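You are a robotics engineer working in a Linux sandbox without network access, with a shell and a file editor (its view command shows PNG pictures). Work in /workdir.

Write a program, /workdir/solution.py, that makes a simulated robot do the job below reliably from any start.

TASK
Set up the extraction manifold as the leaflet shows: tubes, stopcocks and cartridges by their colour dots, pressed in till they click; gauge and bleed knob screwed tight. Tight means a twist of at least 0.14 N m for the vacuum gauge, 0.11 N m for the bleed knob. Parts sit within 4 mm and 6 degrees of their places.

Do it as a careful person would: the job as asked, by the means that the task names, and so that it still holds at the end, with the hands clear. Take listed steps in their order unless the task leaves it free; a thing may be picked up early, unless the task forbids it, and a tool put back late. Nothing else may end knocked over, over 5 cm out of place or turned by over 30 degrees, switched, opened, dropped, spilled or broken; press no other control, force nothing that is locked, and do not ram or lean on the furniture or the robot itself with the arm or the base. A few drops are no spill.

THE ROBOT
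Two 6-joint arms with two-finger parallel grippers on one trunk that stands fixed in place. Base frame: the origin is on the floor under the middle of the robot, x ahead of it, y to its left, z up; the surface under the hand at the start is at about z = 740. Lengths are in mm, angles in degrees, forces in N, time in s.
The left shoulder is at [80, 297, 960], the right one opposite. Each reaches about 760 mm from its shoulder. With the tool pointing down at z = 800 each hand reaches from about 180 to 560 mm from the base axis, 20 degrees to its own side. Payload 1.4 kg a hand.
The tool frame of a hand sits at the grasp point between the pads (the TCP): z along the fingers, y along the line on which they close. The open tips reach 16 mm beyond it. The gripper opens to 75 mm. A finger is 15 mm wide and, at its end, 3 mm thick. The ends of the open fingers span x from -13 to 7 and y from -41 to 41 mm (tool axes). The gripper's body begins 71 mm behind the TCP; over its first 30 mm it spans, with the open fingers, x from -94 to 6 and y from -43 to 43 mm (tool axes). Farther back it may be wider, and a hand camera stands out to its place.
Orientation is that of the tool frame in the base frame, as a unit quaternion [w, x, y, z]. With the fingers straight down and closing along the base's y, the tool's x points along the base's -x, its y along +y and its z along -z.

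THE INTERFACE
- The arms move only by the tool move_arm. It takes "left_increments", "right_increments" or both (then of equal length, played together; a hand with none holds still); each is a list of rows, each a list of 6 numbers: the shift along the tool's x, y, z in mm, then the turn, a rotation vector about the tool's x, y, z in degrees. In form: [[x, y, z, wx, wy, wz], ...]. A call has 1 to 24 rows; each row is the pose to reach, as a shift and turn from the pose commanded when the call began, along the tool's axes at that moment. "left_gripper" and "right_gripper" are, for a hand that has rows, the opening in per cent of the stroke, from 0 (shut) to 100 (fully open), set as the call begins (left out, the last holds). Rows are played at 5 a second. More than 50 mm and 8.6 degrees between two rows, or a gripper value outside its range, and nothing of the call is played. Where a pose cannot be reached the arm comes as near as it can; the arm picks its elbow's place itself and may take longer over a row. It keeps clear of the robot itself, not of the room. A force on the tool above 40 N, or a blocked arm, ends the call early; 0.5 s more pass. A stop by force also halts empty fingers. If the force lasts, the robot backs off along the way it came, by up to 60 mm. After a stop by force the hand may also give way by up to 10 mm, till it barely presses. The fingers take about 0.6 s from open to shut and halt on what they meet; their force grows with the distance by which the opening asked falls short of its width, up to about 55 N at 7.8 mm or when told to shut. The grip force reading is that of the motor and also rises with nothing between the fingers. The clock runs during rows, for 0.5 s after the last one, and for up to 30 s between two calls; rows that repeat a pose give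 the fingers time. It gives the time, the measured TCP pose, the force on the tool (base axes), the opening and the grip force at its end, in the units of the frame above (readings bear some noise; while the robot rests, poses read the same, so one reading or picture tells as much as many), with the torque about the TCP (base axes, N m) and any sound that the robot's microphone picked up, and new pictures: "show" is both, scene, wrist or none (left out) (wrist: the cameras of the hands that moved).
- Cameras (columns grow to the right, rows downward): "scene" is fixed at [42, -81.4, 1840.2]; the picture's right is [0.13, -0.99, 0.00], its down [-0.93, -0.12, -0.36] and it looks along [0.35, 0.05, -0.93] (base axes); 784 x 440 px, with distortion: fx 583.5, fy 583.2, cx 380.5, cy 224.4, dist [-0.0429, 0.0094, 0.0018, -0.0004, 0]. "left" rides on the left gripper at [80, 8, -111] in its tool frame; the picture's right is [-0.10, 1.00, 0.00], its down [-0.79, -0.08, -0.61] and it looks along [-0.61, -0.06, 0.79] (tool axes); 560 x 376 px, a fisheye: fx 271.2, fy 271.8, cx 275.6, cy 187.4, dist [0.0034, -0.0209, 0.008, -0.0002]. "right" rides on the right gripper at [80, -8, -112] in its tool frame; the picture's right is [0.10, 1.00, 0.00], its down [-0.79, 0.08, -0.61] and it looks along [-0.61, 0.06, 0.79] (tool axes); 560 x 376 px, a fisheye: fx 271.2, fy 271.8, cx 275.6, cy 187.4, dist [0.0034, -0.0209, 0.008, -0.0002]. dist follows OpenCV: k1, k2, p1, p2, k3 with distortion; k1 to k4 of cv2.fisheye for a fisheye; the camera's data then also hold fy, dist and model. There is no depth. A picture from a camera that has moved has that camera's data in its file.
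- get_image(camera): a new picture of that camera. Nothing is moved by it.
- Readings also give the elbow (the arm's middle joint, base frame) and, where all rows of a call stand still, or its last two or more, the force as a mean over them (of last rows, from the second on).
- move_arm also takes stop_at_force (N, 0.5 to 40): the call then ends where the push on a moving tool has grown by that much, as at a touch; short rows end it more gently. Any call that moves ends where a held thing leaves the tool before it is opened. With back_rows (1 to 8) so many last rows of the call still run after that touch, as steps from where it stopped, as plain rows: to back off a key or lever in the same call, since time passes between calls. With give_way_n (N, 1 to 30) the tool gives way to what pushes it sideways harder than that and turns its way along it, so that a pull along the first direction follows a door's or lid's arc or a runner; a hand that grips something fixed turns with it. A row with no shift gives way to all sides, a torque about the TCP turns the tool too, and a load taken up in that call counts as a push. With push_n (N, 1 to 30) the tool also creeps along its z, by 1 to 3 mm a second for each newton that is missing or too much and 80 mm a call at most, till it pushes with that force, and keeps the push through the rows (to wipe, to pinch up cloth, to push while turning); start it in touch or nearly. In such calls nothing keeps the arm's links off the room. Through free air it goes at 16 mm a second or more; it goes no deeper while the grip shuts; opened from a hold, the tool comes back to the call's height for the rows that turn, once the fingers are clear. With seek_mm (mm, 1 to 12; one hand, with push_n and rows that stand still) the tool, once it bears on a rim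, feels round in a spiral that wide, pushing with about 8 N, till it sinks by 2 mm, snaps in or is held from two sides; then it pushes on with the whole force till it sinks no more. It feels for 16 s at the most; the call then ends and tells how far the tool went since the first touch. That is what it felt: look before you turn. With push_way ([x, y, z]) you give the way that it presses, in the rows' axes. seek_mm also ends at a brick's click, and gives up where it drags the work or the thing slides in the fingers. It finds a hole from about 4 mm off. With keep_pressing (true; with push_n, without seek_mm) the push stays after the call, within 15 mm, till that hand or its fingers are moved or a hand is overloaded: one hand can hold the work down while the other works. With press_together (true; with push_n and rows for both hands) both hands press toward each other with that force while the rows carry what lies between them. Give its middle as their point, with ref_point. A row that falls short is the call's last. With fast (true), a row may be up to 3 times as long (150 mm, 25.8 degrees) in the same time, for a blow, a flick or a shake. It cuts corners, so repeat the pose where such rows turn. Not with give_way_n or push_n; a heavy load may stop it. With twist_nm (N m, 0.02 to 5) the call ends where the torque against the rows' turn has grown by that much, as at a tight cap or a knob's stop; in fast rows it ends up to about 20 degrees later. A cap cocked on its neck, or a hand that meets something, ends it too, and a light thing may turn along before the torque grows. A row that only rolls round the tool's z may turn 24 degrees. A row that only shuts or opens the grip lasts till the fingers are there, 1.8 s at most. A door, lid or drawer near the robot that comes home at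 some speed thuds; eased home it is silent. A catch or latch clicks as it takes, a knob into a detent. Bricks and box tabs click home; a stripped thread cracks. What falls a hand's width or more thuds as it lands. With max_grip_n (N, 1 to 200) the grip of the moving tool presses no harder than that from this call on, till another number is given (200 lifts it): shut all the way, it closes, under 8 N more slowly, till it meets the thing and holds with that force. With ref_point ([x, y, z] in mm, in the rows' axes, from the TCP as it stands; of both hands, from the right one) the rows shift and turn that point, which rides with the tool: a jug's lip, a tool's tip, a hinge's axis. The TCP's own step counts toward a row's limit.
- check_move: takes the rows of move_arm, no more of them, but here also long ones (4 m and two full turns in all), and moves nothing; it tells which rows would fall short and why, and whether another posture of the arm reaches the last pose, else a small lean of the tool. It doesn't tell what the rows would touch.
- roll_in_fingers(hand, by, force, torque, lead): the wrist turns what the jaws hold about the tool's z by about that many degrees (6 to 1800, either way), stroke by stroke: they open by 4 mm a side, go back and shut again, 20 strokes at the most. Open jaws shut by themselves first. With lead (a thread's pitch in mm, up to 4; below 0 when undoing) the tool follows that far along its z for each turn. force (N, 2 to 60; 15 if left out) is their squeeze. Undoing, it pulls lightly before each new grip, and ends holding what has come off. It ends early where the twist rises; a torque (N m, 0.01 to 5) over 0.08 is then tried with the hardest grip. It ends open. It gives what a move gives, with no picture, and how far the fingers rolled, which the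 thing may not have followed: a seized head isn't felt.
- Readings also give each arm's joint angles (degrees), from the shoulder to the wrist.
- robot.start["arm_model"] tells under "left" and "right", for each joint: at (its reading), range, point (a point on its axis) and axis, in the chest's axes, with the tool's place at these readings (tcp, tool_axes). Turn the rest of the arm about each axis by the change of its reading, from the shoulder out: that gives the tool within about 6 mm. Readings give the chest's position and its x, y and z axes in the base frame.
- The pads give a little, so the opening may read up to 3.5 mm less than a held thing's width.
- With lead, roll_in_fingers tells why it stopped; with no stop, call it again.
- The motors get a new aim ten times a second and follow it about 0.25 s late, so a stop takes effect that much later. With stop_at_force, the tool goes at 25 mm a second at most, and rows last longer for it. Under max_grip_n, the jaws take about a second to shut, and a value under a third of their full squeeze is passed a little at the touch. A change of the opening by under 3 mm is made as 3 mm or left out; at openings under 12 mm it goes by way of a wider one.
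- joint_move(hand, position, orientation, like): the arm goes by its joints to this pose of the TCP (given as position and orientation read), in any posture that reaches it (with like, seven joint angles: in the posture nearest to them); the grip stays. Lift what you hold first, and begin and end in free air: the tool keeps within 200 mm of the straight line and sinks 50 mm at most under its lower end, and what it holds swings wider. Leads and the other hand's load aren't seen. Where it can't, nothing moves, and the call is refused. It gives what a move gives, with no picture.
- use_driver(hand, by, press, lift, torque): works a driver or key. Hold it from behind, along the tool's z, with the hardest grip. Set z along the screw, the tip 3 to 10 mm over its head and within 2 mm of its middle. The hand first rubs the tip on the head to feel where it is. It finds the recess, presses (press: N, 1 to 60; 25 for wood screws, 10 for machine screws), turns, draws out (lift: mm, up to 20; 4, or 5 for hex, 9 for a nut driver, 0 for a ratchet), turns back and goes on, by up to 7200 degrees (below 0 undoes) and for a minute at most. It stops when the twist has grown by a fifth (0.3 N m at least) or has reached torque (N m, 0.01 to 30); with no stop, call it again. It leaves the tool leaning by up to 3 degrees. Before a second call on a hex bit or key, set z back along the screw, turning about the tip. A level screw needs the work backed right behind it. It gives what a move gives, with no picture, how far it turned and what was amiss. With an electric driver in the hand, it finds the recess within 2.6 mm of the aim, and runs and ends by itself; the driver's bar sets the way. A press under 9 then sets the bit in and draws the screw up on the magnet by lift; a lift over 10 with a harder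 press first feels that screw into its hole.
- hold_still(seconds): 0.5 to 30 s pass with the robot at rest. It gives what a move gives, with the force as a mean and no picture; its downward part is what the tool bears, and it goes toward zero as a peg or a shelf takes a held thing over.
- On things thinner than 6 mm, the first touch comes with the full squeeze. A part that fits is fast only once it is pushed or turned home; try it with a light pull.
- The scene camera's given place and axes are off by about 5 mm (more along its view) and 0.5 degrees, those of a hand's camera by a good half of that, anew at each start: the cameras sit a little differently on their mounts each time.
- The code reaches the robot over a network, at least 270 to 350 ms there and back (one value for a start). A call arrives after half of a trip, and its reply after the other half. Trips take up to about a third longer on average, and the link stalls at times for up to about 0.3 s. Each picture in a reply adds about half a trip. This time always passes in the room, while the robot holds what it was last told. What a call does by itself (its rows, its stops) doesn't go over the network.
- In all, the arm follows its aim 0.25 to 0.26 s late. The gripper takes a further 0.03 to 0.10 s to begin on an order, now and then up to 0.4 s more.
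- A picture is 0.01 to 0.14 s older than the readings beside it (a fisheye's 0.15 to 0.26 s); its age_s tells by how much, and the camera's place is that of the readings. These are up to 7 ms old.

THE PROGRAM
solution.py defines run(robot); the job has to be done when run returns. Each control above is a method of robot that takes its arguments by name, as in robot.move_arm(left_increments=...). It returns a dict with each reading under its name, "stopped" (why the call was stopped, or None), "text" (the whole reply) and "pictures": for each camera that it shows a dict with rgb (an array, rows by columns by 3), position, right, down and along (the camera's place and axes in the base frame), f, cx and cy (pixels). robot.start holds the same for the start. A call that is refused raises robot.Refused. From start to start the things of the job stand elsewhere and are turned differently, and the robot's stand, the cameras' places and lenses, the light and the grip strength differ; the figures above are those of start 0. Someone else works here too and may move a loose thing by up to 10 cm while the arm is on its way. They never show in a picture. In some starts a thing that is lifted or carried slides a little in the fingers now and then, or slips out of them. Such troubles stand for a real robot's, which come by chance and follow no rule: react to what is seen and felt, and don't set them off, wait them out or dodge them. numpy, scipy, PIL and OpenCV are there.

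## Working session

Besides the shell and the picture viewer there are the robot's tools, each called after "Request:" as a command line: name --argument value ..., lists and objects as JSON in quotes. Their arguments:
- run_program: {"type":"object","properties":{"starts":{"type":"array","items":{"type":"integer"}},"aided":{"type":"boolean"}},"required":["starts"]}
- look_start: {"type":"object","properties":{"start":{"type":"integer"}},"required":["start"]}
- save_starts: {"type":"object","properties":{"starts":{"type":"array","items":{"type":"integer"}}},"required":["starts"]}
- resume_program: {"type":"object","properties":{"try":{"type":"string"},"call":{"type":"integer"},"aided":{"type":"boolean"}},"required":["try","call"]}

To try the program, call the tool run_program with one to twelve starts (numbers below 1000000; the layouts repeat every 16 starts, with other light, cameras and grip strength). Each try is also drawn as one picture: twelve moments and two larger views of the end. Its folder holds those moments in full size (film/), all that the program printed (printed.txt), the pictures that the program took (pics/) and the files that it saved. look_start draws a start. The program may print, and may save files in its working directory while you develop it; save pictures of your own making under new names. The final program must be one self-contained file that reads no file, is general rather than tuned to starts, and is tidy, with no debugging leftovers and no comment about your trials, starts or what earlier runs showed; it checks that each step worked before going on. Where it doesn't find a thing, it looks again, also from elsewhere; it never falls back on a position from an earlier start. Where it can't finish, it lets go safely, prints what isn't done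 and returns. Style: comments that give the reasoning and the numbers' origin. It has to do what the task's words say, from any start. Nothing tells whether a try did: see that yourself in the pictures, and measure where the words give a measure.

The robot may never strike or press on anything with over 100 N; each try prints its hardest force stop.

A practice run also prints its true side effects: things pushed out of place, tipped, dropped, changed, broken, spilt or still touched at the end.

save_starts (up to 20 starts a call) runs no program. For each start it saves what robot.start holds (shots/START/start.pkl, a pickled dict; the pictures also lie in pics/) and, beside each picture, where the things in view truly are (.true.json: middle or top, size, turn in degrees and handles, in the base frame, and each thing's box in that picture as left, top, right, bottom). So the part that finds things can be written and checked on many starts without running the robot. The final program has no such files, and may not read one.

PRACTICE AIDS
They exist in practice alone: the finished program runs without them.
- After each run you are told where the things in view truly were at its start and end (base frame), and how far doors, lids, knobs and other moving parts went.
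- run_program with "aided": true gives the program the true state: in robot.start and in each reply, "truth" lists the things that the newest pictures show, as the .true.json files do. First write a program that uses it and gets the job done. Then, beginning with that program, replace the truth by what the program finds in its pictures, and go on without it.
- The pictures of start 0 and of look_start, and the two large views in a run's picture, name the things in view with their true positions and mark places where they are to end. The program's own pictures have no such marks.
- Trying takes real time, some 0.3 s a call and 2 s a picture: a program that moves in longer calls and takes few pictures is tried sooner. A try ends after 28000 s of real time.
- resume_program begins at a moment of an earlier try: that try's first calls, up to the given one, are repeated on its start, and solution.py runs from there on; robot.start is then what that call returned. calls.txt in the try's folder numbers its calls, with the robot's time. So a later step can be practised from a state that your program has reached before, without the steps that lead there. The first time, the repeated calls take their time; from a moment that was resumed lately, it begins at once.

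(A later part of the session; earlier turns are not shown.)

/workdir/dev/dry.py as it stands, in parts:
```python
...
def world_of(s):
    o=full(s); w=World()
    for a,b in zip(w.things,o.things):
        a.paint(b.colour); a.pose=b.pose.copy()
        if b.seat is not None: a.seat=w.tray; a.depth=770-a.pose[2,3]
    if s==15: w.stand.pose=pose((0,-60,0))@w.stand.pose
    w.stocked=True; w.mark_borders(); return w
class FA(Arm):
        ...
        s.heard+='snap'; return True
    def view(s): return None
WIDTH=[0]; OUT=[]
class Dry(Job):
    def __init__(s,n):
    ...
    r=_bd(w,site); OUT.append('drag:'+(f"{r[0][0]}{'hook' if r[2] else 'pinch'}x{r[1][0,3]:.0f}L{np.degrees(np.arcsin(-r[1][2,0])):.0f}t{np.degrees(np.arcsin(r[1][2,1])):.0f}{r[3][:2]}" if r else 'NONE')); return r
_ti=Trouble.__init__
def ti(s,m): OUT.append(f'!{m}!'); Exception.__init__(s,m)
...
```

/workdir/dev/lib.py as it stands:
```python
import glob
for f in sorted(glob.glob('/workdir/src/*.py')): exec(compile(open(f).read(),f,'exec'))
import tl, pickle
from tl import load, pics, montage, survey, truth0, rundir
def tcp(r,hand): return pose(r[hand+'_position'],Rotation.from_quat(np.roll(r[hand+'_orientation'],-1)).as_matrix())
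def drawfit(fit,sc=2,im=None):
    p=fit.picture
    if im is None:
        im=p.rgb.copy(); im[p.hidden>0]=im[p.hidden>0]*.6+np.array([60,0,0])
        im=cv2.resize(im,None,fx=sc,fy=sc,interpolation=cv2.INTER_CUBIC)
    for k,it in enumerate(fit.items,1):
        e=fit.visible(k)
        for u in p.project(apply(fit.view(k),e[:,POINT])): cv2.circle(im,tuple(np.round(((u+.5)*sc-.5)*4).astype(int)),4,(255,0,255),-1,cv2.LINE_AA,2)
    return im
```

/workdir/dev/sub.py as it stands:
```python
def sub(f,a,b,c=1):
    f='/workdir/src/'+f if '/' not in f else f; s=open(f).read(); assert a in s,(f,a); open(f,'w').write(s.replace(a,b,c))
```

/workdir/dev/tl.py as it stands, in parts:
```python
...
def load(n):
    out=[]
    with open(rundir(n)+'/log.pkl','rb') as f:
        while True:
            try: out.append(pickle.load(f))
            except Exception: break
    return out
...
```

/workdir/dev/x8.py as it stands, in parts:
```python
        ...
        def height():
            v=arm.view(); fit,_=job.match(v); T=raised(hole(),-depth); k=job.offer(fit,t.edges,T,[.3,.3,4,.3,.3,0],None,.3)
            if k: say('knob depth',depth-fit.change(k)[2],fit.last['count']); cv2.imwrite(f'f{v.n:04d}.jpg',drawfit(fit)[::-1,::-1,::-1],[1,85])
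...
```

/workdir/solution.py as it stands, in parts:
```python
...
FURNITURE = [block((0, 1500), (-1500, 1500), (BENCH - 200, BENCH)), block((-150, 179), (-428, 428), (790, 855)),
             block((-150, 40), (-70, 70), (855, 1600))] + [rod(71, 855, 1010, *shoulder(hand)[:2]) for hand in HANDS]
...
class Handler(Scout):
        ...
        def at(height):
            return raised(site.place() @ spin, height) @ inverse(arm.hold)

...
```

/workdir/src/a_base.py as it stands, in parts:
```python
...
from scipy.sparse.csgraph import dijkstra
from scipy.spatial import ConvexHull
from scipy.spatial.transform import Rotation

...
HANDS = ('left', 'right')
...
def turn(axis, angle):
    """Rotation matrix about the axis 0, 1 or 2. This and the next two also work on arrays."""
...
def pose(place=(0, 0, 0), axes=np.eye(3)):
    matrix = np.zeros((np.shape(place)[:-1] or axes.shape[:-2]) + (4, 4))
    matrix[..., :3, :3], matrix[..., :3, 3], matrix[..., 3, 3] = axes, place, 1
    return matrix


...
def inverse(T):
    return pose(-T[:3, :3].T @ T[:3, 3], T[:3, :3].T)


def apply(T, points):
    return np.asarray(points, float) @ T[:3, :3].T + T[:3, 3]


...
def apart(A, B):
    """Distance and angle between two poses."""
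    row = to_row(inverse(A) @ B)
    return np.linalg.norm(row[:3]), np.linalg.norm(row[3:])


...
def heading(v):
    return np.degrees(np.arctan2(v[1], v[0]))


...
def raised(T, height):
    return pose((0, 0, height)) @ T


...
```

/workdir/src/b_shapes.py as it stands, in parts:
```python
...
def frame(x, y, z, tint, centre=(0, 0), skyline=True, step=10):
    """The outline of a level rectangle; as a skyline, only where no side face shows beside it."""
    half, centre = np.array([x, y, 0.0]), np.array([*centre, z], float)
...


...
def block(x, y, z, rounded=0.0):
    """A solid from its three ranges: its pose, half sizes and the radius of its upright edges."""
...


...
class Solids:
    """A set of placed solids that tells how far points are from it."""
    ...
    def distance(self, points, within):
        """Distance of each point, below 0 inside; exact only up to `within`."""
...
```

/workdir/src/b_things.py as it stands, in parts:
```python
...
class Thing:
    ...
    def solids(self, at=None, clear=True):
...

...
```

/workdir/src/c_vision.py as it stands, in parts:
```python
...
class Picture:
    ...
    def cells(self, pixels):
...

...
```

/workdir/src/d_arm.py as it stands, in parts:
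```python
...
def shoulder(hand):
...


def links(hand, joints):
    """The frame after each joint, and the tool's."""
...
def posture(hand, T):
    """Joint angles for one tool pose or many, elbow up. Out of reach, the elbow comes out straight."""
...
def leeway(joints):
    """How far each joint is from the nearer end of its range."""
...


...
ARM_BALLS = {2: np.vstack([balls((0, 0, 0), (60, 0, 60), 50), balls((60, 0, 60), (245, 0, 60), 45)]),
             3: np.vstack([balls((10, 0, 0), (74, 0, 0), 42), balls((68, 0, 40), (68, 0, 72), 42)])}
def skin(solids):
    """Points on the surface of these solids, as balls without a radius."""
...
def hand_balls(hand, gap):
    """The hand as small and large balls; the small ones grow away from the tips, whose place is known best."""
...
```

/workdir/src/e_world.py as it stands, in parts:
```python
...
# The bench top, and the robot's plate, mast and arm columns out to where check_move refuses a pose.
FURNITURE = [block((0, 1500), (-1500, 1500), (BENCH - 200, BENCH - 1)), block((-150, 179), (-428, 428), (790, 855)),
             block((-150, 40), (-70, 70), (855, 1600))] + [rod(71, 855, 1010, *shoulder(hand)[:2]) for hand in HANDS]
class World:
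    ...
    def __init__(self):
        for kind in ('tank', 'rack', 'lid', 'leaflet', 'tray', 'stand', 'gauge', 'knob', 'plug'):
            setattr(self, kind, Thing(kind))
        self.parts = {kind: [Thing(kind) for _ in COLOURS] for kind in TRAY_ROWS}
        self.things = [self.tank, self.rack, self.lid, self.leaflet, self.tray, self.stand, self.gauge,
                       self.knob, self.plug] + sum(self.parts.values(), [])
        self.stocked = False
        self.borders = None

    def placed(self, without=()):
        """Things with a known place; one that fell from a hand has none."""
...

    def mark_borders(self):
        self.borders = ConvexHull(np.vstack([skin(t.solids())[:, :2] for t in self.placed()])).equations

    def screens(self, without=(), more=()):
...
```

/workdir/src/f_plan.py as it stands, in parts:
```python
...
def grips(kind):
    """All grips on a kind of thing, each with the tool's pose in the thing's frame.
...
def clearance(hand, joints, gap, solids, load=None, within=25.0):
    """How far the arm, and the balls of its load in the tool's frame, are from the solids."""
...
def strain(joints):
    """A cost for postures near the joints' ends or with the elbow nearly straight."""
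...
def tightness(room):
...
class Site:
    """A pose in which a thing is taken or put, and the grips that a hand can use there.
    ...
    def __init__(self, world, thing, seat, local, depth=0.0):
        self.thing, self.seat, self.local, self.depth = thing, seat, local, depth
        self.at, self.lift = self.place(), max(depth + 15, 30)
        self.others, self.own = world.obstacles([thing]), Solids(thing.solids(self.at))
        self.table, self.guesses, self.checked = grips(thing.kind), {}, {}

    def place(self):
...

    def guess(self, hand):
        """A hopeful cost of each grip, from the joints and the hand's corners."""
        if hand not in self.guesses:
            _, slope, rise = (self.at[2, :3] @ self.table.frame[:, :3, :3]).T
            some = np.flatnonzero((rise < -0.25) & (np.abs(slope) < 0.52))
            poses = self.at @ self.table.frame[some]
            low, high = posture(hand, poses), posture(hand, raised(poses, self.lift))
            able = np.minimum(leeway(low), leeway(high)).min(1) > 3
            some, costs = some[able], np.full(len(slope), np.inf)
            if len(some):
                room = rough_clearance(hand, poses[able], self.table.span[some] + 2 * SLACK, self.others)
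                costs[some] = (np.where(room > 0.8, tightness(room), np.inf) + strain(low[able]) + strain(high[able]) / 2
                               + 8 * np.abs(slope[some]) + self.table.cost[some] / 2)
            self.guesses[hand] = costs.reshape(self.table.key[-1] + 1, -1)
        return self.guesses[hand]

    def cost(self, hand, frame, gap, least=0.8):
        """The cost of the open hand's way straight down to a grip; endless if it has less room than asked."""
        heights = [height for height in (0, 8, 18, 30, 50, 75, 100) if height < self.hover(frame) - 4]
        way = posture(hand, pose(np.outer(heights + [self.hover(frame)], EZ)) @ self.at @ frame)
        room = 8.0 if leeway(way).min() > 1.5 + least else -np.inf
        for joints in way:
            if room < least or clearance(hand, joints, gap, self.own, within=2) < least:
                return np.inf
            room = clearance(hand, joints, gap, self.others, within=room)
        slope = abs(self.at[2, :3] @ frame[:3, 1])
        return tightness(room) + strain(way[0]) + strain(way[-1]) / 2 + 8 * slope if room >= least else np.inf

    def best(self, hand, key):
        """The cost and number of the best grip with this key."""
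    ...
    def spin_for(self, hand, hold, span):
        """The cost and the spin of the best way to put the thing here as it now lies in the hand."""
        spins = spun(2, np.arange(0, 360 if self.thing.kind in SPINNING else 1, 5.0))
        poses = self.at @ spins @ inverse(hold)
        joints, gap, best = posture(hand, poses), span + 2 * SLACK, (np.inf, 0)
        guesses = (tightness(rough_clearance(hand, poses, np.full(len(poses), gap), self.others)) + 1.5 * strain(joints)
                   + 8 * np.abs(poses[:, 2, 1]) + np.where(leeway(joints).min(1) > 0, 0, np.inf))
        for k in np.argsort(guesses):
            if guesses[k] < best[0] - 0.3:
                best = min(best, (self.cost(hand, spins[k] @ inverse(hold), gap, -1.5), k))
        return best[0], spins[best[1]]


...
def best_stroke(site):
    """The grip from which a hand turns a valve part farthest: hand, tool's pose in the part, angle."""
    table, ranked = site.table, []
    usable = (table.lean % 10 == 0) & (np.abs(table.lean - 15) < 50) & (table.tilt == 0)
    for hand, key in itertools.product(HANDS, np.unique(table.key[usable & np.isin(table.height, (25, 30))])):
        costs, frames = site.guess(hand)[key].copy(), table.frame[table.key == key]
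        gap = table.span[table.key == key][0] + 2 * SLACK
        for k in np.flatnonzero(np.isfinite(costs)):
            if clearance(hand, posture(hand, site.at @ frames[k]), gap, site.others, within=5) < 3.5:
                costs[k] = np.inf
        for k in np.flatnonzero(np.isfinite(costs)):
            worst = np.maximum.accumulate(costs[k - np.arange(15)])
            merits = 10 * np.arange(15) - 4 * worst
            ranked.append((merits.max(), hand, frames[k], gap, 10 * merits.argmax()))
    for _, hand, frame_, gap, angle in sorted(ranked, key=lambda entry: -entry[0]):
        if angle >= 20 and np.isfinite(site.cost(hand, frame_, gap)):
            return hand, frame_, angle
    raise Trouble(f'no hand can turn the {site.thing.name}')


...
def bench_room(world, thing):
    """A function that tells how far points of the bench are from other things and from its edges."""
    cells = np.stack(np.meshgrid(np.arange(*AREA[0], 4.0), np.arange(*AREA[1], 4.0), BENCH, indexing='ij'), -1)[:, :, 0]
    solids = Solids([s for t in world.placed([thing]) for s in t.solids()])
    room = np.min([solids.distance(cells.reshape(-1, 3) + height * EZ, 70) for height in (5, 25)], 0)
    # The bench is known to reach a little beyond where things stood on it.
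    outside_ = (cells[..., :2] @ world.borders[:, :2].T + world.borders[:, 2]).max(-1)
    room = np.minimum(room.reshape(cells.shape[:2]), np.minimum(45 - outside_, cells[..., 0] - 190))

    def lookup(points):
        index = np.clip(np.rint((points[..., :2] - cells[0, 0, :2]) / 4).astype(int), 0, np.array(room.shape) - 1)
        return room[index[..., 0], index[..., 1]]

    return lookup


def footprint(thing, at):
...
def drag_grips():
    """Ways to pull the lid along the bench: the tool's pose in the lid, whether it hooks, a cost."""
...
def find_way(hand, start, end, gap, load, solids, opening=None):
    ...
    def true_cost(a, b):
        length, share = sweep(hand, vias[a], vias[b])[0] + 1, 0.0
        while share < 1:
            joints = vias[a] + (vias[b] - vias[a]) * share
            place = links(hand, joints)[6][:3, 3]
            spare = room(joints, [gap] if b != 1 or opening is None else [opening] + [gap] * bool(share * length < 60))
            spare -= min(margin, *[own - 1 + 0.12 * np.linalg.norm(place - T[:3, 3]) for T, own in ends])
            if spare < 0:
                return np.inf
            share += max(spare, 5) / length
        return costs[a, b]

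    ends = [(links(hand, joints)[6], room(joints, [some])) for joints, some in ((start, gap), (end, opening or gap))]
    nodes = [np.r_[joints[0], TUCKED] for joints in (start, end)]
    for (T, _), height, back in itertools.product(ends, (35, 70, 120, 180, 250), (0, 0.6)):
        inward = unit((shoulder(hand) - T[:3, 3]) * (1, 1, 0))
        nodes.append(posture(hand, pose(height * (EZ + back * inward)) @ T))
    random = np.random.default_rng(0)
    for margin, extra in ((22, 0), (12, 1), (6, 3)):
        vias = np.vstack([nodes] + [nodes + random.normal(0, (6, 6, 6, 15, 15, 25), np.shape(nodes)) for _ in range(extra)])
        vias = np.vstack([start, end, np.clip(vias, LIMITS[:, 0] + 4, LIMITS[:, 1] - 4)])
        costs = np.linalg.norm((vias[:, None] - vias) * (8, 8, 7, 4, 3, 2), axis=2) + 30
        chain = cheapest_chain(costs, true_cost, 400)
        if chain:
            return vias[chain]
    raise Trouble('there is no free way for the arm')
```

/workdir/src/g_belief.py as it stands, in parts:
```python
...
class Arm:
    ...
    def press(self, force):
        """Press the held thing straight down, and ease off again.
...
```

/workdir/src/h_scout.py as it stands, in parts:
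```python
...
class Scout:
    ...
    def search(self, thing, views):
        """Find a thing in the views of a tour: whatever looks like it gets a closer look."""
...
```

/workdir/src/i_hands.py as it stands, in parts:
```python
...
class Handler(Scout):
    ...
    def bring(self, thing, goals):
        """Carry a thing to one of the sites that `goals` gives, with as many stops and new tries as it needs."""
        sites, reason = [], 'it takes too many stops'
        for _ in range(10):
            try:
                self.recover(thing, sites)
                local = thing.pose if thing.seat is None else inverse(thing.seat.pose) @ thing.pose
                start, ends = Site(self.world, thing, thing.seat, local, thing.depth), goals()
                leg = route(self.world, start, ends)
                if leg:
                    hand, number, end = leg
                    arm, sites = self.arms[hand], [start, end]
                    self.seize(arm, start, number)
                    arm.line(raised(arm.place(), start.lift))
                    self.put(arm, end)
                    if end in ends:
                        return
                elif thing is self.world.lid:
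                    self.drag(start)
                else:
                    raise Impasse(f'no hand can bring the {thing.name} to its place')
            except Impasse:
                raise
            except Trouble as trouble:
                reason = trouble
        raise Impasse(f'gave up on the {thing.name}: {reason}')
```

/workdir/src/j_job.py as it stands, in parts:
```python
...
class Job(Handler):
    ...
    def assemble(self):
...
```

```bash
cd /workdir/dev; export OMP_NUM_THREADS=1 OPENBLAS_NUM_THREADS=1; python - <<'EOF'
from sub import sub
sub('/workdir/dev/dry.py',"_ti=Trouble","import lib; lib.best_drag=best_drag\n_ti=Trouble")
sub('f_plan.py',"(35, 70, 120, 180, 250), (0, 0.6)):","(35, 70, 120, 180, 250), (0, 0.6, 1.5)):")
sub('f_plan.py',"""            merits = 10 * np.arange(15) - 4 * worst
""","""            # Gripping and letting go take as long as turning by 60 degrees and back.
            merits = 100 * np.arange(15) / (np.arange(15) + 6) - 1.5 * worst - 20 * frames[k][2, 0] ** 2
""")
EOF
cat > t30.py <<'EOF'
from dry import *
for s in (11,12):
    w=world_of(s)
    for t in (w.rack,w.gauge,w.knob): t.pose=raised(w.tank.pose,10)
    site=Site(w,w.lid,None,w.lid.pose); print(s,w.lid.pose[:3,3],heading(w.lid.pose[:,0]),np.linalg.norm((w.lid.pose[:3,3]-shoulder('right'))[:2]),bench_room(w,w.lid)(footprint(w.lid,w.lid.pose)).min())
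    L=[]
    for f,hook,c in drag_grips():
        q=posture('right',site.at@f); gap=60 if hook else 32
        if leeway(q).min()>0: L.append((hook,round(f[0,3]),round(np.degrees(np.arcsin(-f[2,0]))),round(np.degrees(np.arcsin(f[2,1]))),int(leeway(q).min()),round(clearance('right',q,gap,site.own),1),round(clearance('right',q,gap,site.others),1),round(site.cost('right',f,gap,.5),1)))
    for l in L[:25]: print('  ',*l)
w=world_of(15); t=w.plug; print(t.pose[:3,3],w.tank.pose[:3,3])
site=Site(w,t,None,t.pose,8); tb=site.table
for h in HANDS:
    T=site.at@tb.frame; q=posture(h,T); ok=np.flatnonzero((leeway(q).min(1)>2)&(T[:,2,2]<-.25))
    c=[min(clearance(h,posture(h,raised(T[k],z)),18,site.others) for z in (0,15,30)) for k in ok]; k=ok[np.argmax(c)]; print(h,len(ok),max(c),tb.lean[k],tb.height[k],q[k])
EOF
python t30.py & python dry.py 3 8 | grep -v '^Not done' | cut -c1-700; wait
```

```text
11 [ 704. -312.  740.] 100.0 644.1117915393258 42.15919294619069
   True 0 45 0 5 3.0 25.0 6.0
   True 0 50 0 21 2.9 25.0 2.4
   True 0 55 0 31 3.0 21.6 2.4
   True -20 50 0 17 2.9 25.0 2.6
   True -20 55 0 28 3.0 21.6 2.5
   True 20 45 0 10 3.0 25.0 4.0
   True 20 50 0 24 2.9 25.0 2.4
   True 20 55 0 33 3.0 21.6 2.4
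12 [ 606. -191.  740.] 98.0 556.7737421969538 16.02311936401694
   False 2 -10 -12 11 1.2 3.5 9.1
   False 0 0 -12 19 1.1 3.8 7.3
   False -2 10 -12 23 1.2 6.8 6.3
   False -3 20 -12 23 1.2 9.5 6.4
   False -4 29 -12 21 1.2 12.4 6.7
   False -6 39 -12 16 1.2 14.5 7.5
   False -7 49 -12 4 1.2 15.9 inf
   False -42 -20 -12 11 1.3 10.9 7.6
   False -43 -10 -12 19 1.2 7.9 6.1
   False -45 0 -12 22 1.1 8.3 5.9
   False -47 10 -12 23 1.2 10.7 6.2
   False -48 20 -12 21 1.2 13.5 6.5
   False -50 29 -12 16 1.2 16.7 7.5
   False -51 39 -12 5 1.2 19.1 inf
   False 45 0 -12 12 1.1 -0.7 inf
   False 43 10 -12 19 1.2 2.5 8.4
   False 42 20 -12 23 1.2 5.4 6.9
   False 40 29 -12 24 1.2 8.3 6.6
   False 39 39 -12 22 1.2 10.4 6.9
   False 38 49 -12 16 -5.0 11.8 inf
   False -92 -20 -12 19 1.3 15.9 6.4
   False -93 -10 -12 22 1.2 12.9 6.1
   False -95 0 -12 22 1.1 13.3 6.0
   False -97 10 -12 19 1.2 15.3 6.4
   False -98 20 -12 15 1.2 17.9 7.7
[186.  68. 762.] [ 392. -179.  740.]
left 1193 -0.9653607596798963 -5.0 21.0 [ 52.  22. 125.  36.  86.  49.]
right 1051 -0.9653607596798395 -5.0 21.0 [63. 41. 93. 48. 85. 65.]
3 gau:r45t-10h30(20) screw:r100@40 kno:r25h22 screw:r140@40 | rac:r-5>bench[ 445. -390.]^1 rac:r25 | tub:l35>rack tub:r25 tub:r50 tub:l55 tub:l35 tub:l45 | car:l-55h45(15)>tray drag:rhookx0L25t0[-130.   11.] lid:r-20 | plu:r20 sto:l60 sto:l50 sto:r35 sto:l40 sto:l35 | car:l60h45 car:l55h45 car:l50h45 car:l45h45 !there is no free way for the arm! car:l45h45 !there is no free way for the arm! car:l45h45 !there is no free way for the arm! car:l45h45 !there is no free way for the arm! car:l45h45 !there is no free way for the arm! car:l45h45 !there is no free way for the arm! car:l45h45 !there is no free way for the arm! car:l45h45 !there is no free way for the arm! car:l45h45 !there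 is no free w
8 gau:r20h30 screw:r100@40 kno:r140h18>bench[330. -18.]^0 kno:l60h22 screw:r140@40 | rac:r25 | tub:r60 tub:r45 tub:l45>rack tub:r20 tub:r40 tub:r50 | car:l-55h45>tray lid:r30 | plu:r15 sto:r35 sto:r45 sto:r20 sto:l50 sto:r30 | car:l70h70 car:r60h45 car:l60h45 !there is no free way for the arm! car:l60h45 !there is no free way for the arm! car:l60h45 !there is no free way for the arm! car:l60h45 !there is no free way for the arm! car:l60h45 !there is no free way for the arm! car:l60h45 !there is no free way for the arm! car:l60h45 !there is no free way for the arm! car:l60h45 !there is no free way for the arm! car:l60h45 !there is no free way for the arm! car:l60h45 !there is no free way for 
```

```bash
cd /workdir/dev; export OMP_NUM_THREADS=1 OPENBLAS_NUM_THREADS=1; ls ../runs/*/body.pkl; cat > t31.py <<'EOF'
from lib import *
import re
np.set_printoptions(precision=0,suppress=True)
out=pickle.load(open(glob.glob('/workdir/runs/*/body.pkl')[0],'rb'))
print(out[0][2][:900])
R=pickle.load(open('bodyrows.pkl','rb')); print(type(R),len(R),[type(x) for x in R[0]],R[0])
EOF
python t31.py; python dry.py 11 12 | grep -v '^Not done' | cut -c1-500
```

```text
../runs/013_start1/body.pkl
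left hand would fall short: row 13, 14, 15, 16, 17, 18, 19, 20, 21, 22, 23 (row 13: the arm would meet the robot's body; short by 3.0 mm and 0.0 degrees; no clear posture reaches the last pose from here)
<class 'list'> 325 [<class 'int'>, <class 'float'>, <class 'numpy.ndarray'>, <class 'numpy.ndarray'>, <class 'list'>, <class 'numpy.ndarray'>] (1, -1.0, array([[ -0.,  -1.,   0., 215.],
       [ -1.,   0.,   0., 329.],
       [ -0.,   0.,  -1., 842.],
       [  0.,   0.,   0.,   1.]]), array([ -8., -20., 152.,  44., 107.,  76.]), [array([[  1.,  -0.,   0.,  60.],
       [  0.,   1.,   0., 300.],
       [  0.,   0.,   1., 960.],
       [  0.,   0.,   0.,   1.]]), array([[  1.,  -0.,  -0.,  80.],
       [  0.,   1.,  -0., 303.],
       [  0.,   0.,   1., 960.],
       [  0.,   0.,   0.,   1.]]), array([[   1.,   -0.,    1.,  -10.],
       [   0.,    1.,    0.,  290.],
       [  -1.,    0.,    1., 1208.],
       [   0.,    0.,    0.,    1.]]), array([[   0.,   -0.,    1.,  209.],
       [   0.,    1.,    0.,  322.],
       [  -1.,    0.,    0., 1087.],
       [   0.,    0.,    0.,    1.]]), array([[   0.,   -0.,    1.,  214.],
       [   0.,    1.,    0.,  323.],
       [  -1.,    0.,    0., 1014.],
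       [   0.,    0.,    0.,    1.]]), array([[   0.,   -1.,    0.,  214.],
       [   0.,    0.,    1.,  323.],
       [  -1.,   -0.,    0., 1014.],
       [   0.,    0.,    0.,    1.]]), array([[ -0.,  -1.,   0., 215.],
       [ -1.,   0.,   0., 329.],
       [ -0.,  -0.,  -1., 842.],
       [  0.,   0.,   0.,   1.]])], array([197., 216., 929.]))
11 gau:r30h30 screw:r100@40 kno:r20h22 screw:r140@40 | rac:r40 | tub:l45 tub:r65(18) tub:l50 tub:l30 tub:l40 | car:l-90h45(22)>bench[390.  95.]^0 car:l55h45>tray drag:rhookx-0L45t0[-199.   17.] drag:NONE !the lid is out of reach! drag:NONE !the lid is out of reach! drag:NONE !the lid is out of reach! | [15s 183 calls 1241 rows]
12 gau:r20h30 screw:r100@40 kno:r140h18>bench[314. -18.]^0 kno:l50h22 screw:r140@40 | rac:r20 | tub:l45 tub:r50 tub:l40 tub:l30 tub:l25 | car:l-55h45(14)>tray drag:NONE !the lid is out of reach! drag:NONE !the lid is out of reach! drag:NONE !the lid is out of reach! | [14s 178 calls 1249 rows]
```

```bash
cd /workdir/dev; python - <<'EOF'
import cv2,glob,numpy as np
fs=[glob.glob(f'/workdir/shots/{s}/pics/*scene.png')[0] for s in (15,31,47)]
fs2=[glob.glob(f'/workdir/shots/{s}/pics/*left.png')[0] for s in (15,)]
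ims=[cv2.imread(f) for f in fs]+[cv2.resize(cv2.imread(f)[::-1,::-1],(784,440)) for f in fs2]
cv2.imwrite('/workdir/v/a.png',np.vstack([np.hstack(ims[:2]),np.hstack(ims[2:])]))
import json
for s in (15,31,47):
    T={}
    for f in glob.glob(f'/workdir/shots/{s}/pics/*.true.json'):
        d=json.load(open(f))
        for t in (d if isinstance(d,list) else d.get('things',[])): T[t['name']]=t
    print(s,[(n,t['centre']) for n,t in T.items() if 'green stop' in n or 'blank' in n or 'lid' in n])
EOF
```

```text
15 [('manifold lid', [517.0, -518.0, 761.0]), ('green stopcock', [206.0, 105.0, 779.0])]
31 [('manifold lid', [516.0, -518.0, 761.0]), ('green stopcock', [206.0, 105.0, 779.0])]
47 [('manifold lid', [516.0, -518.0, 761.0]), ('green stopcock', [206.0, 105.0, 779.0])]
```

View /workdir/v/a.png

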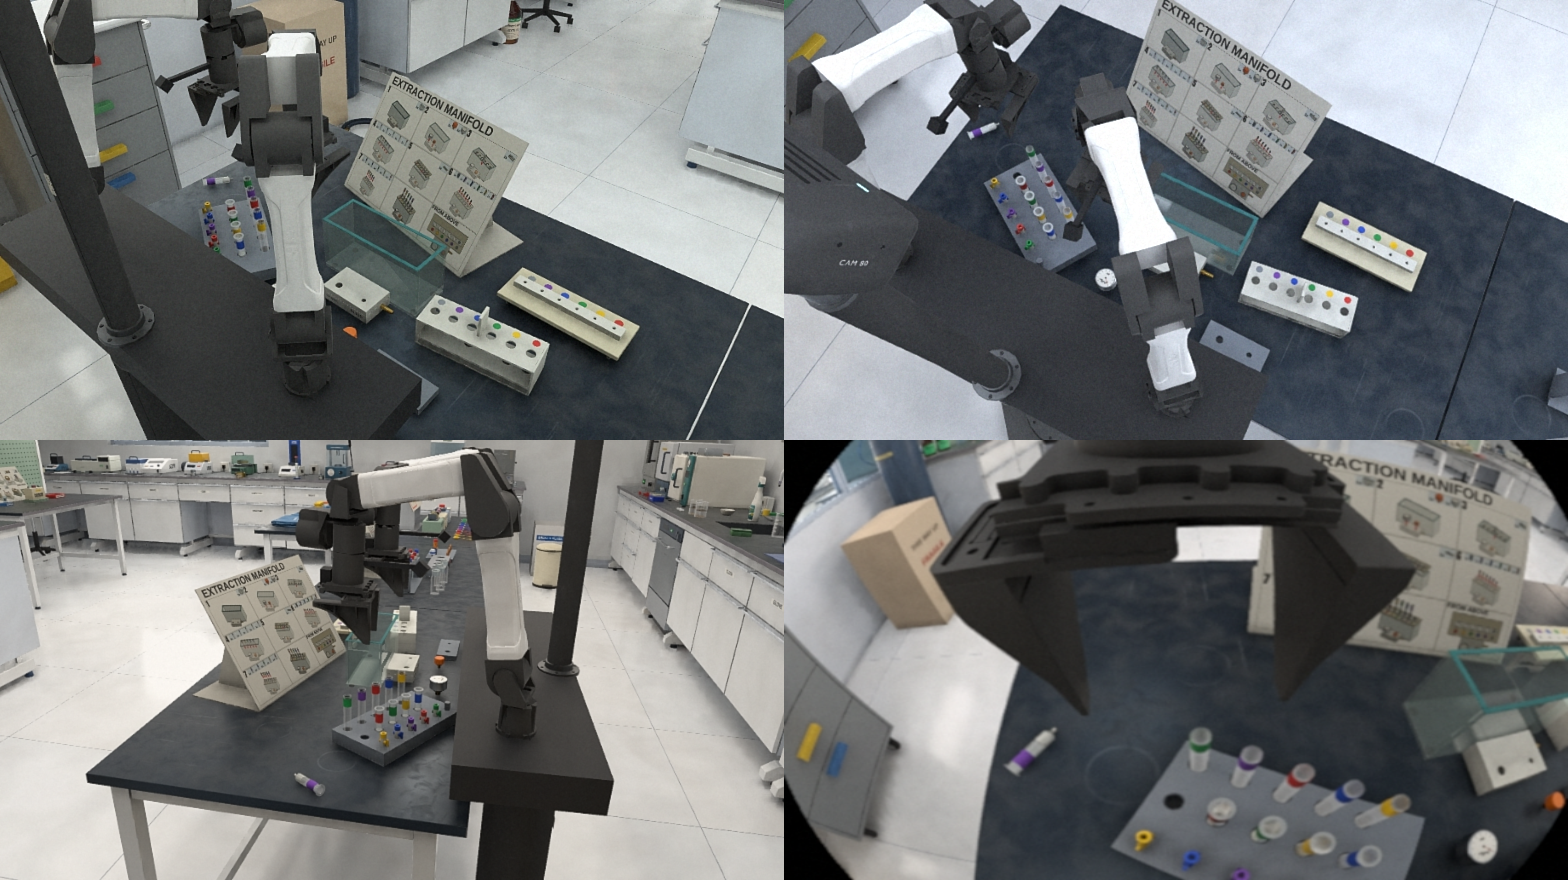

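```bash
cd /workdir/dev; export OMP_NUM_THREADS=1 OPENBLAS_NUM_THREADS=1; cat > t31.py <<'EOF'
from lib import *
import re
np.set_printoptions(precision=0,suppress=True)
out=pickle.load(open(glob.glob('/workdir/runs/*/body.pkl')[0],'rb')); L=[]
for h,Ts,txt in out:
    m=re.search(r'\(row (\d+): the arm would meet the robot.s body; short by ([\d.]+) mm',txt)
    if not m or int(m[1])<3: continue
    T=pose((float(m[2]),0,0))@Ts[int(m[1])-1]
    P=hand_balls(h,75)[0][:,:3]; W=apply(T,P); sel=(W[:,2]<852)&(np.abs(W[:,1])<420)&(W[:,2]>790)
    if sel.any():
        k=np.flatnonzero(sel)[W[sel,0].argmin()]
        if W[k,0]<190: L.append((round(W[k,0],1),W[k,2].round(),P[k],T[2,3].round(),round(heading(-T[:,0])),round(np.degrees(np.arcsin(-T[2,0])))))
for l in sorted(L,key=lambda l:l[0])[:40]: print(*l)
EOF
python t31.py
```

```text
161.4 809.0 [  8.  62. -43.] 767.0 36 -25
161.9 831.0 [  8. -62. -43.] 788.0 -40 -20
162.4 813.0 [  8. -64. -62.] 756.0 -62 18
162.7 846.0 [  8. -57. -36.] 809.0 -55 -19
163.0 844.0 [  8. -64. -62.] 787.0 -58 18
163.0 848.0 [  8. -64. -50.] 799.0 -84 -22
163.2 847.0 [-34. -62. -43.] 807.0 -110 81
163.2 815.0 [-94. -64. -62.] 763.0 -106 -6
163.4 851.0 [  8.  54. -30.] 820.0 50 -9
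163.7 849.0 [  8. -64. -62.] 787.0 -78 3
163.8 848.0 [  8. -64. -56.] 813.0 -74 44
163.8 810.0 [ 8. 40. 16.] 825.0 11 -7
164.0 809.0 [  8. -64. -62.] 800.0 -87 75
164.1 846.0 [  8. -64. -50.] 800.0 -39 14
164.3 831.0 [ 8. 40. 16.] 842.0 23 -27
164.5 848.0 [  8. -43.   2.] 851.0 -59 3
165.7 851.0 [  8.  47. -12.] 842.0 85 17
165.8 851.0 [-80. -64. -56.] 763.0 -103 30
166.3 849.0 [-18. -43.   2.] 853.0 -97 -4
166.3 849.0 [  8. -41.  10.] 860.0 -62 15
166.7 851.0 [-55. -62. -43.] 795.0 -103 15
166.9 851.0 [  8. -54. -30.] 824.0 -96 14
167.0 850.0 [  8. -62. -43.] 819.0 -49 36
167.0 846.0 [  8. -57. -36.] 817.0 -85 26
167.4 851.0 [-15.  42.   6.] 858.0 112 -3
169.5 850.0 [  8. -62. -43.] 846.0 -76 74
170.2 850.0 [-39. -50. -24.] 830.0 -101 -7
170.3 817.0 [-40.  64. -62.] 783.0 126 -30
170.3 849.0 [  8. -44.  -2.] 853.0 -30 41
171.4 848.0 [  8. -64. -50.] 799.0 -62 7
171.9 850.0 [  8. -50. -24.] 829.0 -45 14
172.1 847.0 [  8. -57. -36.] 817.0 -85 24
172.1 850.0 [  8. -54. -30.] 819.0 -81 -5
172.1 816.0 [  8.  62. -43.] 774.0 52 -28
172.1 851.0 [-49.  57. -36.] 814.0 91 0
172.2 849.0 [  8.  54. -30.] 820.0 76 7
172.4 851.0 [  8. -64. -56.] 806.0 -48 31
172.7 850.0 [  8. -64. -56.] 802.0 -78 24
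172.7 828.0 [  8. -64. -50.] 779.0 -68 -23
172.8 850.0 [-35.  49. -18.] 851.0 108 -29
```

```bash
cd /workdir/dev; export OMP_NUM_THREADS=1 OPENBLAS_NUM_THREADS=1; cat > t31.py <<'EOF'
from lib import *
import re
np.set_printoptions(precision=0,suppress=True)
out=pickle.load(open(glob.glob('/workdir/runs/*/body.pkl')[0],'rb'))
S=Solids([block((-150,164),(-414,414),(790,855))]+FURNITURE[2:]); G={}
for h,Ts,txt in out:
    m=re.search(r'\(row (\d+): the arm would meet the robot.s body; short by ([\d.]+) mm',txt)
    if not m or int(m[1])<3: continue
    T=pose((float(m[2]),0,0))@Ts[int(m[1])-1]; F=links(h,posture(h,T)); a,b=hand_balls(h,75)
    parts={'tip':(T,a[a[:,2]>-10]),'fingerfront':(T,a[(a[:,2]<=-10)&(a[:,2]>-60)&(a[:,0]>0)]),'fingerback':(T,a[(a[:,2]<=-10)&(a[:,2]>-60)&(a[:,0]<=0)]),'body':(T,a[a[:,2]<=-60]),'wrist':(T,b[b[:,3]==38]),'cam':(T,b[b[:,3]<38]),'fore':(F[2],ARM_BALLS[2]),'mot':(F[3],ARM_BALLS[3])}
    c={k:(S.distance(apply(A,p[:,:3]),100)-p[:,3]).min() for k,(A,p) in parts.items()}; k=min(c,key=c.get); G.setdefault(k,[]).append(c[k])
for k,v in G.items(): print(k,len(v),np.percentile(v,[0,10,25,50,75,90,100]))
EOF
python t31.py
```

```text
fingerfront 46 [-5. -4.  1.  5.  9. 12. 16.]
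body 50 [-19.  -7.  -4.   0.   9.  11.  15.]
fore 2 [-5. -4. -2. -0.  2.  4.  5.]
cam 58 [-17. -12.  -8.  -0.   7.   9.  11.]
tip 26 [-1.  1.  4. 11. 14. 18. 18.]
fingerback 19 [-3. -0.  1.  4.  7.  9. 10.]
wrist 1 [6. 6. 6. 6. 6. 6. 6.]
```

```bash
cd /workdir/dev; export OMP_NUM_THREADS=1 OPENBLAS_NUM_THREADS=1; python - <<'EOF'
from sub import sub
sub('e_world.py','(-150, 179), (-428, 428)','(-150, 174), (-424, 424)')
EOF
cat > t30.py <<'EOF'
from dry import *
np.set_printoptions(precision=1)
for s in (11,3,8,14):
    w=world_of(s); print(s,w.tank.pose[:3,3],heading(w.tank.pose[:,0]))
    for t in (w.rack,w.gauge,w.knob): t.pose=raised(w.tank.pose,10)
    site=Site(w,w.lid,w.tank,pose((0,0,104)),18); tb=site.table
    for h in HANDS:
        T=site.at@tb.frame; l=np.minimum(leeway(posture(h,T)),leeway(posture(h,raised(T,33)))).min(1)
        for k in np.argsort(-l)[:3]: print(h,k,tb.frame[k][:3,3],tb.lean[k],l[k].round(1),posture(h,T[k]),posture(h,raised(T[k],33))[2].round(),site.guess(h)[k],site.best(h,k))
w=world_of(12)
for t in (w.rack,w.gauge,w.knob): t.pose=raised(w.tank.pose,10)
room=bench_room(w,w.lid); foot=footprint(w.lid,w.lid.pose)
for y in range(-30,31,10): print(y,[int(room(foot+(w.lid.pose[:3,:3]@(x,y,0))[:2]).min()) for x in range(0,-220,-10)])
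EOF
python t30.py
```

```text
11 [558.7 -21.7 740. ] -84.98001268594986
left 78 [-31.4   0.   47.3] 55.0 24.8 [ 20.3  52.7  58.8  37.   42.2 -50.5] 53.0 [8.3] (np.float64(8.28950707134646), np.int64(78))
left 76 [-19.4   0.   47.3] 55.0 22.4 [ 21.5  54.   56.7  36.9  42.9 -49. ] 50.0 [6.7] (np.float64(6.736573484429453), np.int64(76))
left 75 [-7.4  0.  47.3] 55.0 19.5 [ 22.7  55.4  54.1  36.9  43.5 -47.6] 48.0 [6.2] (np.float64(6.186325748437255), np.int64(75))
right 0 [ 3.1  0.  49.6] -20.0 -14.2 [ 19.3  73.8  13.8  87.3  70.6 105.1] 14.0 [inf] (inf, 0)
right 1 [-8.9  0.  49.6] -20.0 -14.2 [ 20.5  73.9  13.8  86.8  70.8 106.4] 14.0 [inf] (inf, 0)
right 2 [15.1  0.  49.6] -20.0 -14.2 [ 18.   73.7  13.8  87.8  70.5 103.8] 14.0 [inf] (inf, 0)
3 [ 530.9 -110.5  740. ] -89.70059661012407
left 78 [-31.4   0.   47.3] 55.0 11.7 [ 29.7  59.   47.6  37.8  44.8 -44.8] 40.0 [8.4] (np.float64(8.429694765981694), np.int64(78))
left 76 [-19.4   0.   47.3] 55.0 6.5 [ 30.8  61.2  43.7  38.7  45.5 -43.6] 35.0 [7.6] (np.float64(7.6306055971513045), np.int64(76))
left 75 [-7.4  0.  47.3] 55.0 -1.0 [ 31.9  63.7  39.   40.1  46.1 -42.4] 27.0 [inf] (inf, 0)
right 153 [-17.1  -0.   48. ] 50.0 27.0 [ 12.8  47.6  63.9  54.   41.6 -70.9] 58.0 [8.6] (inf, 0)
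right 151 [-5.1 -0.  48. ] 50.0 25.5 [ 11.4  47.4  64.   55.6  41.3 -73. ] 58.0 [7.2] (np.float64(7.208840015634778), np.int64(151))
right 158 [-16.6  -0.   47.3] 55.0 24.5 [ 11.4  47.1  67.2  50.4  36.5 -71.1] 62.0 [10.9] (inf, 0)
8 [ 539.  -176.4  740. ] -94.07304851939986
left 6 [-9.7  0.  49.4] -15.0 -14.2 [ 49.4  77.8  13.8  99.2 100.5 -43.7] 14.0 [inf] (inf, 0)
left 7 [14.3  0.  49.4] -15.0 -14.2 [ 50.7  78.1  13.8  99.1 100.2 -42.4] 14.0 [inf] (inf, 0)
left 5 [ 2.3  0.  49.4] -15.0 -14.2 [ 50.   78.   13.8  99.2 100.4 -43.1] 14.0 [inf] (inf, 0)
right 153 [-17.1  -0.   48. ] 50.0 23.8 [  5.1  46.5  65.5  57.3  40.9 -76. ] 59.0 [8.8] (inf, 0)
right 158 [-16.6  -0.   47.3] 55.0 23.7 [  3.6  46.5  67.9  54.9  35.7 -76.8] 62.0 [11.] (inf, 0)
right 156 [-4.6 -0.  47.3] 55.0 23.5 [  2.1  46.8  67.3  57.2  35.5 -79.3] 62.0 [7.7] (inf, 0)
14 [510.6 -85.4 740. ] -83.38363805384242
left 76 [-19.4   0.   47.3] 55.0 37.2 [ 30.4  46.8  71.2  21.3  49.2 -37.2] 66.0 [6.3] (np.float64(6.284865139714903), np.int64(76))
left 78 [-31.4   0.   47.3] 55.0 36.5 [ 29.3  45.2  73.9  20.9  48.5 -38.3] 69.0 [7.8] (np.float64(7.83059624900625), np.int64(78))
left 75 [-7.4  0.  47.3] 55.0 35.3 [ 31.5  48.5  68.2  21.9  49.9 -36.2] 63.0 [5.7] (np.float64(5.740745148215048), np.int64(75))
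right 158 [-16.6  -0.   47.3] 55.0 23.8 [ 14.7  47.3  66.4  55.   35.8 -76.1] 61.0 [11.] (inf, 0)
right 156 [-4.6 -0.  47.3] 55.0 23.5 [ 13.2  47.6  65.9  57.2  35.5 -78.5] 60.0 [7.7] (inf, 0)
right 153 [-17.1  -0.   48. ] 50.0 23.5 [ 16.1  47.5  63.8  57.5  40.9 -75.4] 58.0 [8.8] (inf, 0)
-30 [-6, -6, -6, -6, -6, -6, -6, -6, -6, -6, -6, -6, -6, -6, -6, -14, -26, -33, -44, -53, -64, -72]
-20 [0, 0, 0, 0, 0, 0, 0, 0, 0, 0, 0, 0, 0, 0, -2, -14, -22, -32, -41, -52, -61, -72]
-10 [10, 11, 8, 7, 10, 7, 7, 7, 8, 8, 8, 7, 7, 7, -2, -9, -22, -29, -37, -49, -57, -68]
0 [16, 19, 18, 18, 19, 19, 19, 19, 19, 19, 19, 19, 19, 12, 2, -6, -17, -26, -37, -45, -57, -65]
10 [7, 7, 10, 10, 10, 13, 13, 13, 15, 15, 16, 19, 18, 12, 5, -5, -14, -25, -33, -45, -53, -64]
20 [-3, 0, 0, -1, 1, 1, 4, 4, 4, 7, 7, 7, 10, 10, 4, -2, -13, -22, -33, -41, -50, -61]
30 [-3, -3, -3, -3, -3, -3, -3, -3, -3, -3, -3, 0, 0, -1, 1, 1, -10, -18, -29, -38, -49, -58]
```

```bash
cd /workdir/dev; export OMP_NUM_THREADS=1 OPENBLAS_NUM_THREADS=1; python - <<'EOF'
from sub import sub
sub('e_world.py','''        self.borders = ConvexHull(np.vstack([skin(t.solids())[:, :2] for t in self.placed()])).equations
''','''        solids = self.screens()
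        self.borders = solids.low.min(0)[:2], solids.high.max(0)[:2]
''')
sub('a_base.py','from scipy.spatial import ConvexHull\n','')
sub('f_plan.py','''    outside_ = (cells[..., :2] @ world.borders[:, :2].T + world.borders[:, 2]).max(-1)
    room = np.minimum(room.reshape(cells.shape[:2]), np.minimum(45 - outside_, cells[..., 0] - 190))
''','''    inside = np.minimum(cells[..., :2] - world.borders[0], world.borders[1] - cells[..., :2]).min(-1)
    room = np.minimum(room.reshape(cells.shape[:2]), np.minimum(inside + 40, cells[..., 0] - 195))
''')
sub('e_world.py','''        self.borders = None
''','''        self.borders, self.mishaps = None, []
''')
sub('e_world.py','''    def mark_borders''','''    def bad_luck(self, poses):
        """A cost for tool poses like those in which something went wrong, so that a new try differs."""
        return sum(4 * (np.linalg.norm((poses - T)[..., :3, 3], axis=-1) < 50)
                   * (np.linalg.norm((poses - T)[..., :3, :3], axis=(-2, -1)) < 0.5) for T in self.mishaps)

    def mark_borders''')
sub('f_plan.py',"self.table, self.guesses, self.checked = grips(thing.kind), {}, {}","self.table, self.bad_luck, self.guesses, self.checked = grips(thing.kind), world.bad_luck, {}, {}")
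sub('f_plan.py','''    def guess(self''','''    def awkward(self, poses):
        return 8 * np.abs(poses[..., 2, 1]) + self.bad_luck(poses)

    def guess(self''')
sub('f_plan.py',"8 * np.abs(slope[some])","self.awkward(poses[able])")
sub('f_plan.py','''        slope = abs(self.at[2, :3] @ frame[:3, 1])
        return tightness(room) + strain(way[0]) + strain(way[-1]) / 2 + 8 * slope if room >= least else np.inf
''','''        cost = tightness(room) + strain(way[0]) + strain(way[-1]) / 2 + self.awkward(self.at @ frame)
        return cost if room >= least else np.inf
''')
sub('f_plan.py',"8 * np.abs(poses[:, 2, 1])","self.awkward(poses)")
sub('i_hands.py','''                reason = trouble
''','''                reason = trouble
                self.world.mishaps += [arm.place() for arm in self.arms.values()]
''')
EOF
cat > t30.py <<'EOF'
from dry import *
import lib
_fw=lib.find_way
def fw(hand,start,end,gap,load,solids,opening=None):
    try: return _fw(hand,start,end,gap,load,solids,opening)
    except Trouble:
        print(hand,start,end,gap,opening,load is None)
        for q,g in ((start,gap),(end,opening or gap)):
            T=links(hand,q)[6]; print(T[:3,3],[ (round(clearance(hand,posture(hand,raised(T,z)),g,solids,load),1),int(leeway(posture(hand,raised(T,z))).min())) for z in (0,5,10,20,35,70)])
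        raise SystemExit
lib.find_way=fw
j=Dry(int(sys.argv[1])); j.assemble()
EOF
(python t30.py 3; python t30.py 8) & python dry.py 11 12 15 | grep -v '^Not done' | cut -c1-700; wait
```

```text
left [40. 43. 56. 30. 90.  0.] [ 18.  28. 112.  -5.  90.   0.] 30.0 37.0 True
[527. -90. 982.] [(np.float64(4.4), 28), (np.float64(4.5), 26), (np.float64(4.5), 25), (np.float64(7.9), 22), (np.float64(21.8), 16), (25.0, -8)]
[524. 154. 843.] [(np.float64(11.9), 63), (np.float64(15.9), 63), (np.float64(20.4), 63), (25.0, 64), (25.0, 66), (25.0, 70)]
right [ 24.  16. 102.  13. 130.  29.] [-50   5 100  55  90   0] 30.0 None True
[ 533. -192.  983.] [(np.float64(4.5), 38), (np.float64(4.6), 38), (np.float64(4.7), 38), (np.float64(10.3), 38), (np.float64(24.4), 38), (25.0, 38)]
[ 276. -557.  977.] [(25.0, 32), (25.0, 31), (25.0, 30), (25.0, 28), (25.0, 24), (25.0, 16)]
11 gau:r30h30 screw:r100@40 kno:r20h22 screw:r140@40 | rac:r40 | tub:l45 tub:r65(18) tub:l50 tub:l30 tub:l40 | car:l-90h45(22)>bench[360. 110.]^0 car:l55h45>tray drag:rhookx-0L45t0[-189.   17.] lid:r0>bench[340.   0.]^1 lid:l55 | plu:r30 sto:l45 sto:l40 sto:l35 sto:l35 sto:l30 | car:l55h45 car:l50h45 car:l45h45 !there is no free way for the arm! car:l45h45 !there is no free way for the arm! car:l45h45 !there is no free way for the arm! car:l45h45 !there is no free way for the arm! car:l45h45 !there is no free way for the arm! car:l45h45 !there is no free way for the arm! car:l45h45 !there is no free way for the arm! car:l45h45 !there is no free way for the arm! car:l45h45 !there is no free w
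12 gau:r20h30 screw:r100@40 kno:r140h18>bench[284.  12.]^0 kno:l50h22 screw:r140@40 | rac:r20 | tub:l45 tub:r50 tub:l40 tub:l30 tub:l25 | car:l-55h45(14)>tray drag:rpinchx-0L0t-12[  19. -139.] drag:rpinchx-0L0t-12[-71. -55.] lid:r10 | plu:r35 sto:r35 sto:r35 sto:r25 sto:l30 sto:r30 | car:l55h45 car:l50h45 car:l45h45 car:l40h45 car:l35h45 | [20s 439 calls 2785 rows]
15 gau:r0h30 screw:r40@-10 kno:r-5h22 screw:l30@40 | rac:r10 | tub:r25 tub:r5 tub:l35 tub:r20 tub:r20 | car:l-55h45(14)>tray lid:r10 | plu:r-5 sto:r15 sto:l40 sto:r15 sto:l30 sto:r15 | car:r30h45 car:r15h45 car:r15h45 car:r15h45 car:r20h45 | [17s 392 calls 2577 rows]
```

```bash
cd /workdir/dev; export OMP_NUM_THREADS=1 OPENBLAS_NUM_THREADS=1; python - <<'EOF'
from sub import sub
sub('f_plan.py',"own - 1 + 0.12 * np","own - 1 + growth * np")
sub('f_plan.py',"for margin, extra in ((22, 0), (12, 1), (6, 3)):","for margin, growth, extra in ((22, 0.12, 0), (12, 0.12, 1), (5, 0.02, 2)):")
sub('/workdir/dev/dry.py',"    def view(s): return None\n","    def view(s): return None\n    def press(s,f): s.heard+='snap'\n")
EOF
cat > t30.py <<'EOF'
from dry import *
from scipy.optimize import minimize
np.set_printoptions(precision=1)
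w=world_of(5); t=[t for t in w.parts['cartridge'] if t.seat is None][0]
for q in [w.gauge,w.knob]+w.parts['tube']: q.pose=raised(w.tank.pose,10)
site=Site(w,t,None,t.pose); print(t.pose[:3,3],t.pose[:3,2],inverse(w.tank.pose)@t.pose[:,3])
rng=np.random.default_rng(0)
for h in HANDS:
  for gap in (22,27):
    def T_(p): return site.at@pose((0,0,np.clip(p[2],15,70)),turn(2,p[0])@turn(0,np.clip(p[4],-tm,tm))@turn(1,180-p[1]))@pose((0,0,-np.clip(p[3],8,13)))
    def f(p):
        T=T_(p); q=posture(h,T); l=leeway(q).min()-3
        return -min(clearance(h,q,gap,site.others,within=10),l*2-apart(links(h,q)[6],T)[0]*3+2,(0.52-abs(T[2,1]))*50+2)
    for tm in (0,15):
        P=[np.r_[rng.uniform(-30,30)+180*rng.integers(2),rng.uniform(-180,180),rng.uniform(20,70),rng.uniform(9,13),rng.uniform(-15,15)] for _ in range(2000)]
        P=sorted(P,key=f)[:3]; r=min([minimize(f,p,method='Nelder-Mead',options=dict(maxfev=300,initial_simplex=np.vstack([p,p+np.diag([8,8,5,2,5])]))) for p in P],key=lambda r:r.fun)
        T=T_(r.x); print(h,gap,tm,round(-r.fun,1),r.x.round(),posture(h,T).round(),[round(clearance(h,posture(h,raised(T,z)),gap,site.others),1) for z in (8,18,30)])
EOF
python t30.py
```

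```text
[499.6  11.9 747.3] [ 1.  -0.1  0. ] [-115.4   79.5    7.3    1. ]
left 22 0 3.0 [-13. 107.  74.  13.  -0.] [27. 77. 32. 48. 85. 22.] [np.float64(3.0), np.float64(3.0), np.float64(4.2)]
left 22 15 5.5 [ -0. 112.  70.  16.  11.] [31. 76. 33. 47. 95. 11.] [np.float64(5.5), np.float64(5.5), np.float64(5.6)]
left 27 0 2.4 [-11. 101.  41.  13. -28.] [28. 77. 31. 55. 85. 22.] [np.float64(2.4), np.float64(3.4), np.float64(8.5)]
left 27 15 5.6 [ -1. 111.  70.  13.  18.] [31. 76. 33. 47. 93.  7.] [np.float64(13.6), np.float64(13.9), np.float64(14.1)]
right 22 0 -3.2 [11. 94. 14. 18.  8.] [30. 78. 28. 61. 86. 39.] [np.float64(-0.1), np.float64(5.0), np.float64(13.7)]
right 22 15 4.2 [ -1. 128.  70.  17.  26.] [ 38.  73.  44.  41. 125.  54.] [np.float64(4.2), np.float64(4.2), np.float64(4.2)]
right 27 0 -3.2 [11. 94. 14. 15.  7.] [30. 78. 28. 61. 86. 39.] [np.float64(-0.1), np.float64(5.0), np.float64(13.7)]
right 27 15 4.1 [ -2. 123.  66.  15.  15.] [ 37.  78.  32.  51. 121.  54.] [np.float64(4.1), np.float64(4.1), np.float64(4.1)]
```

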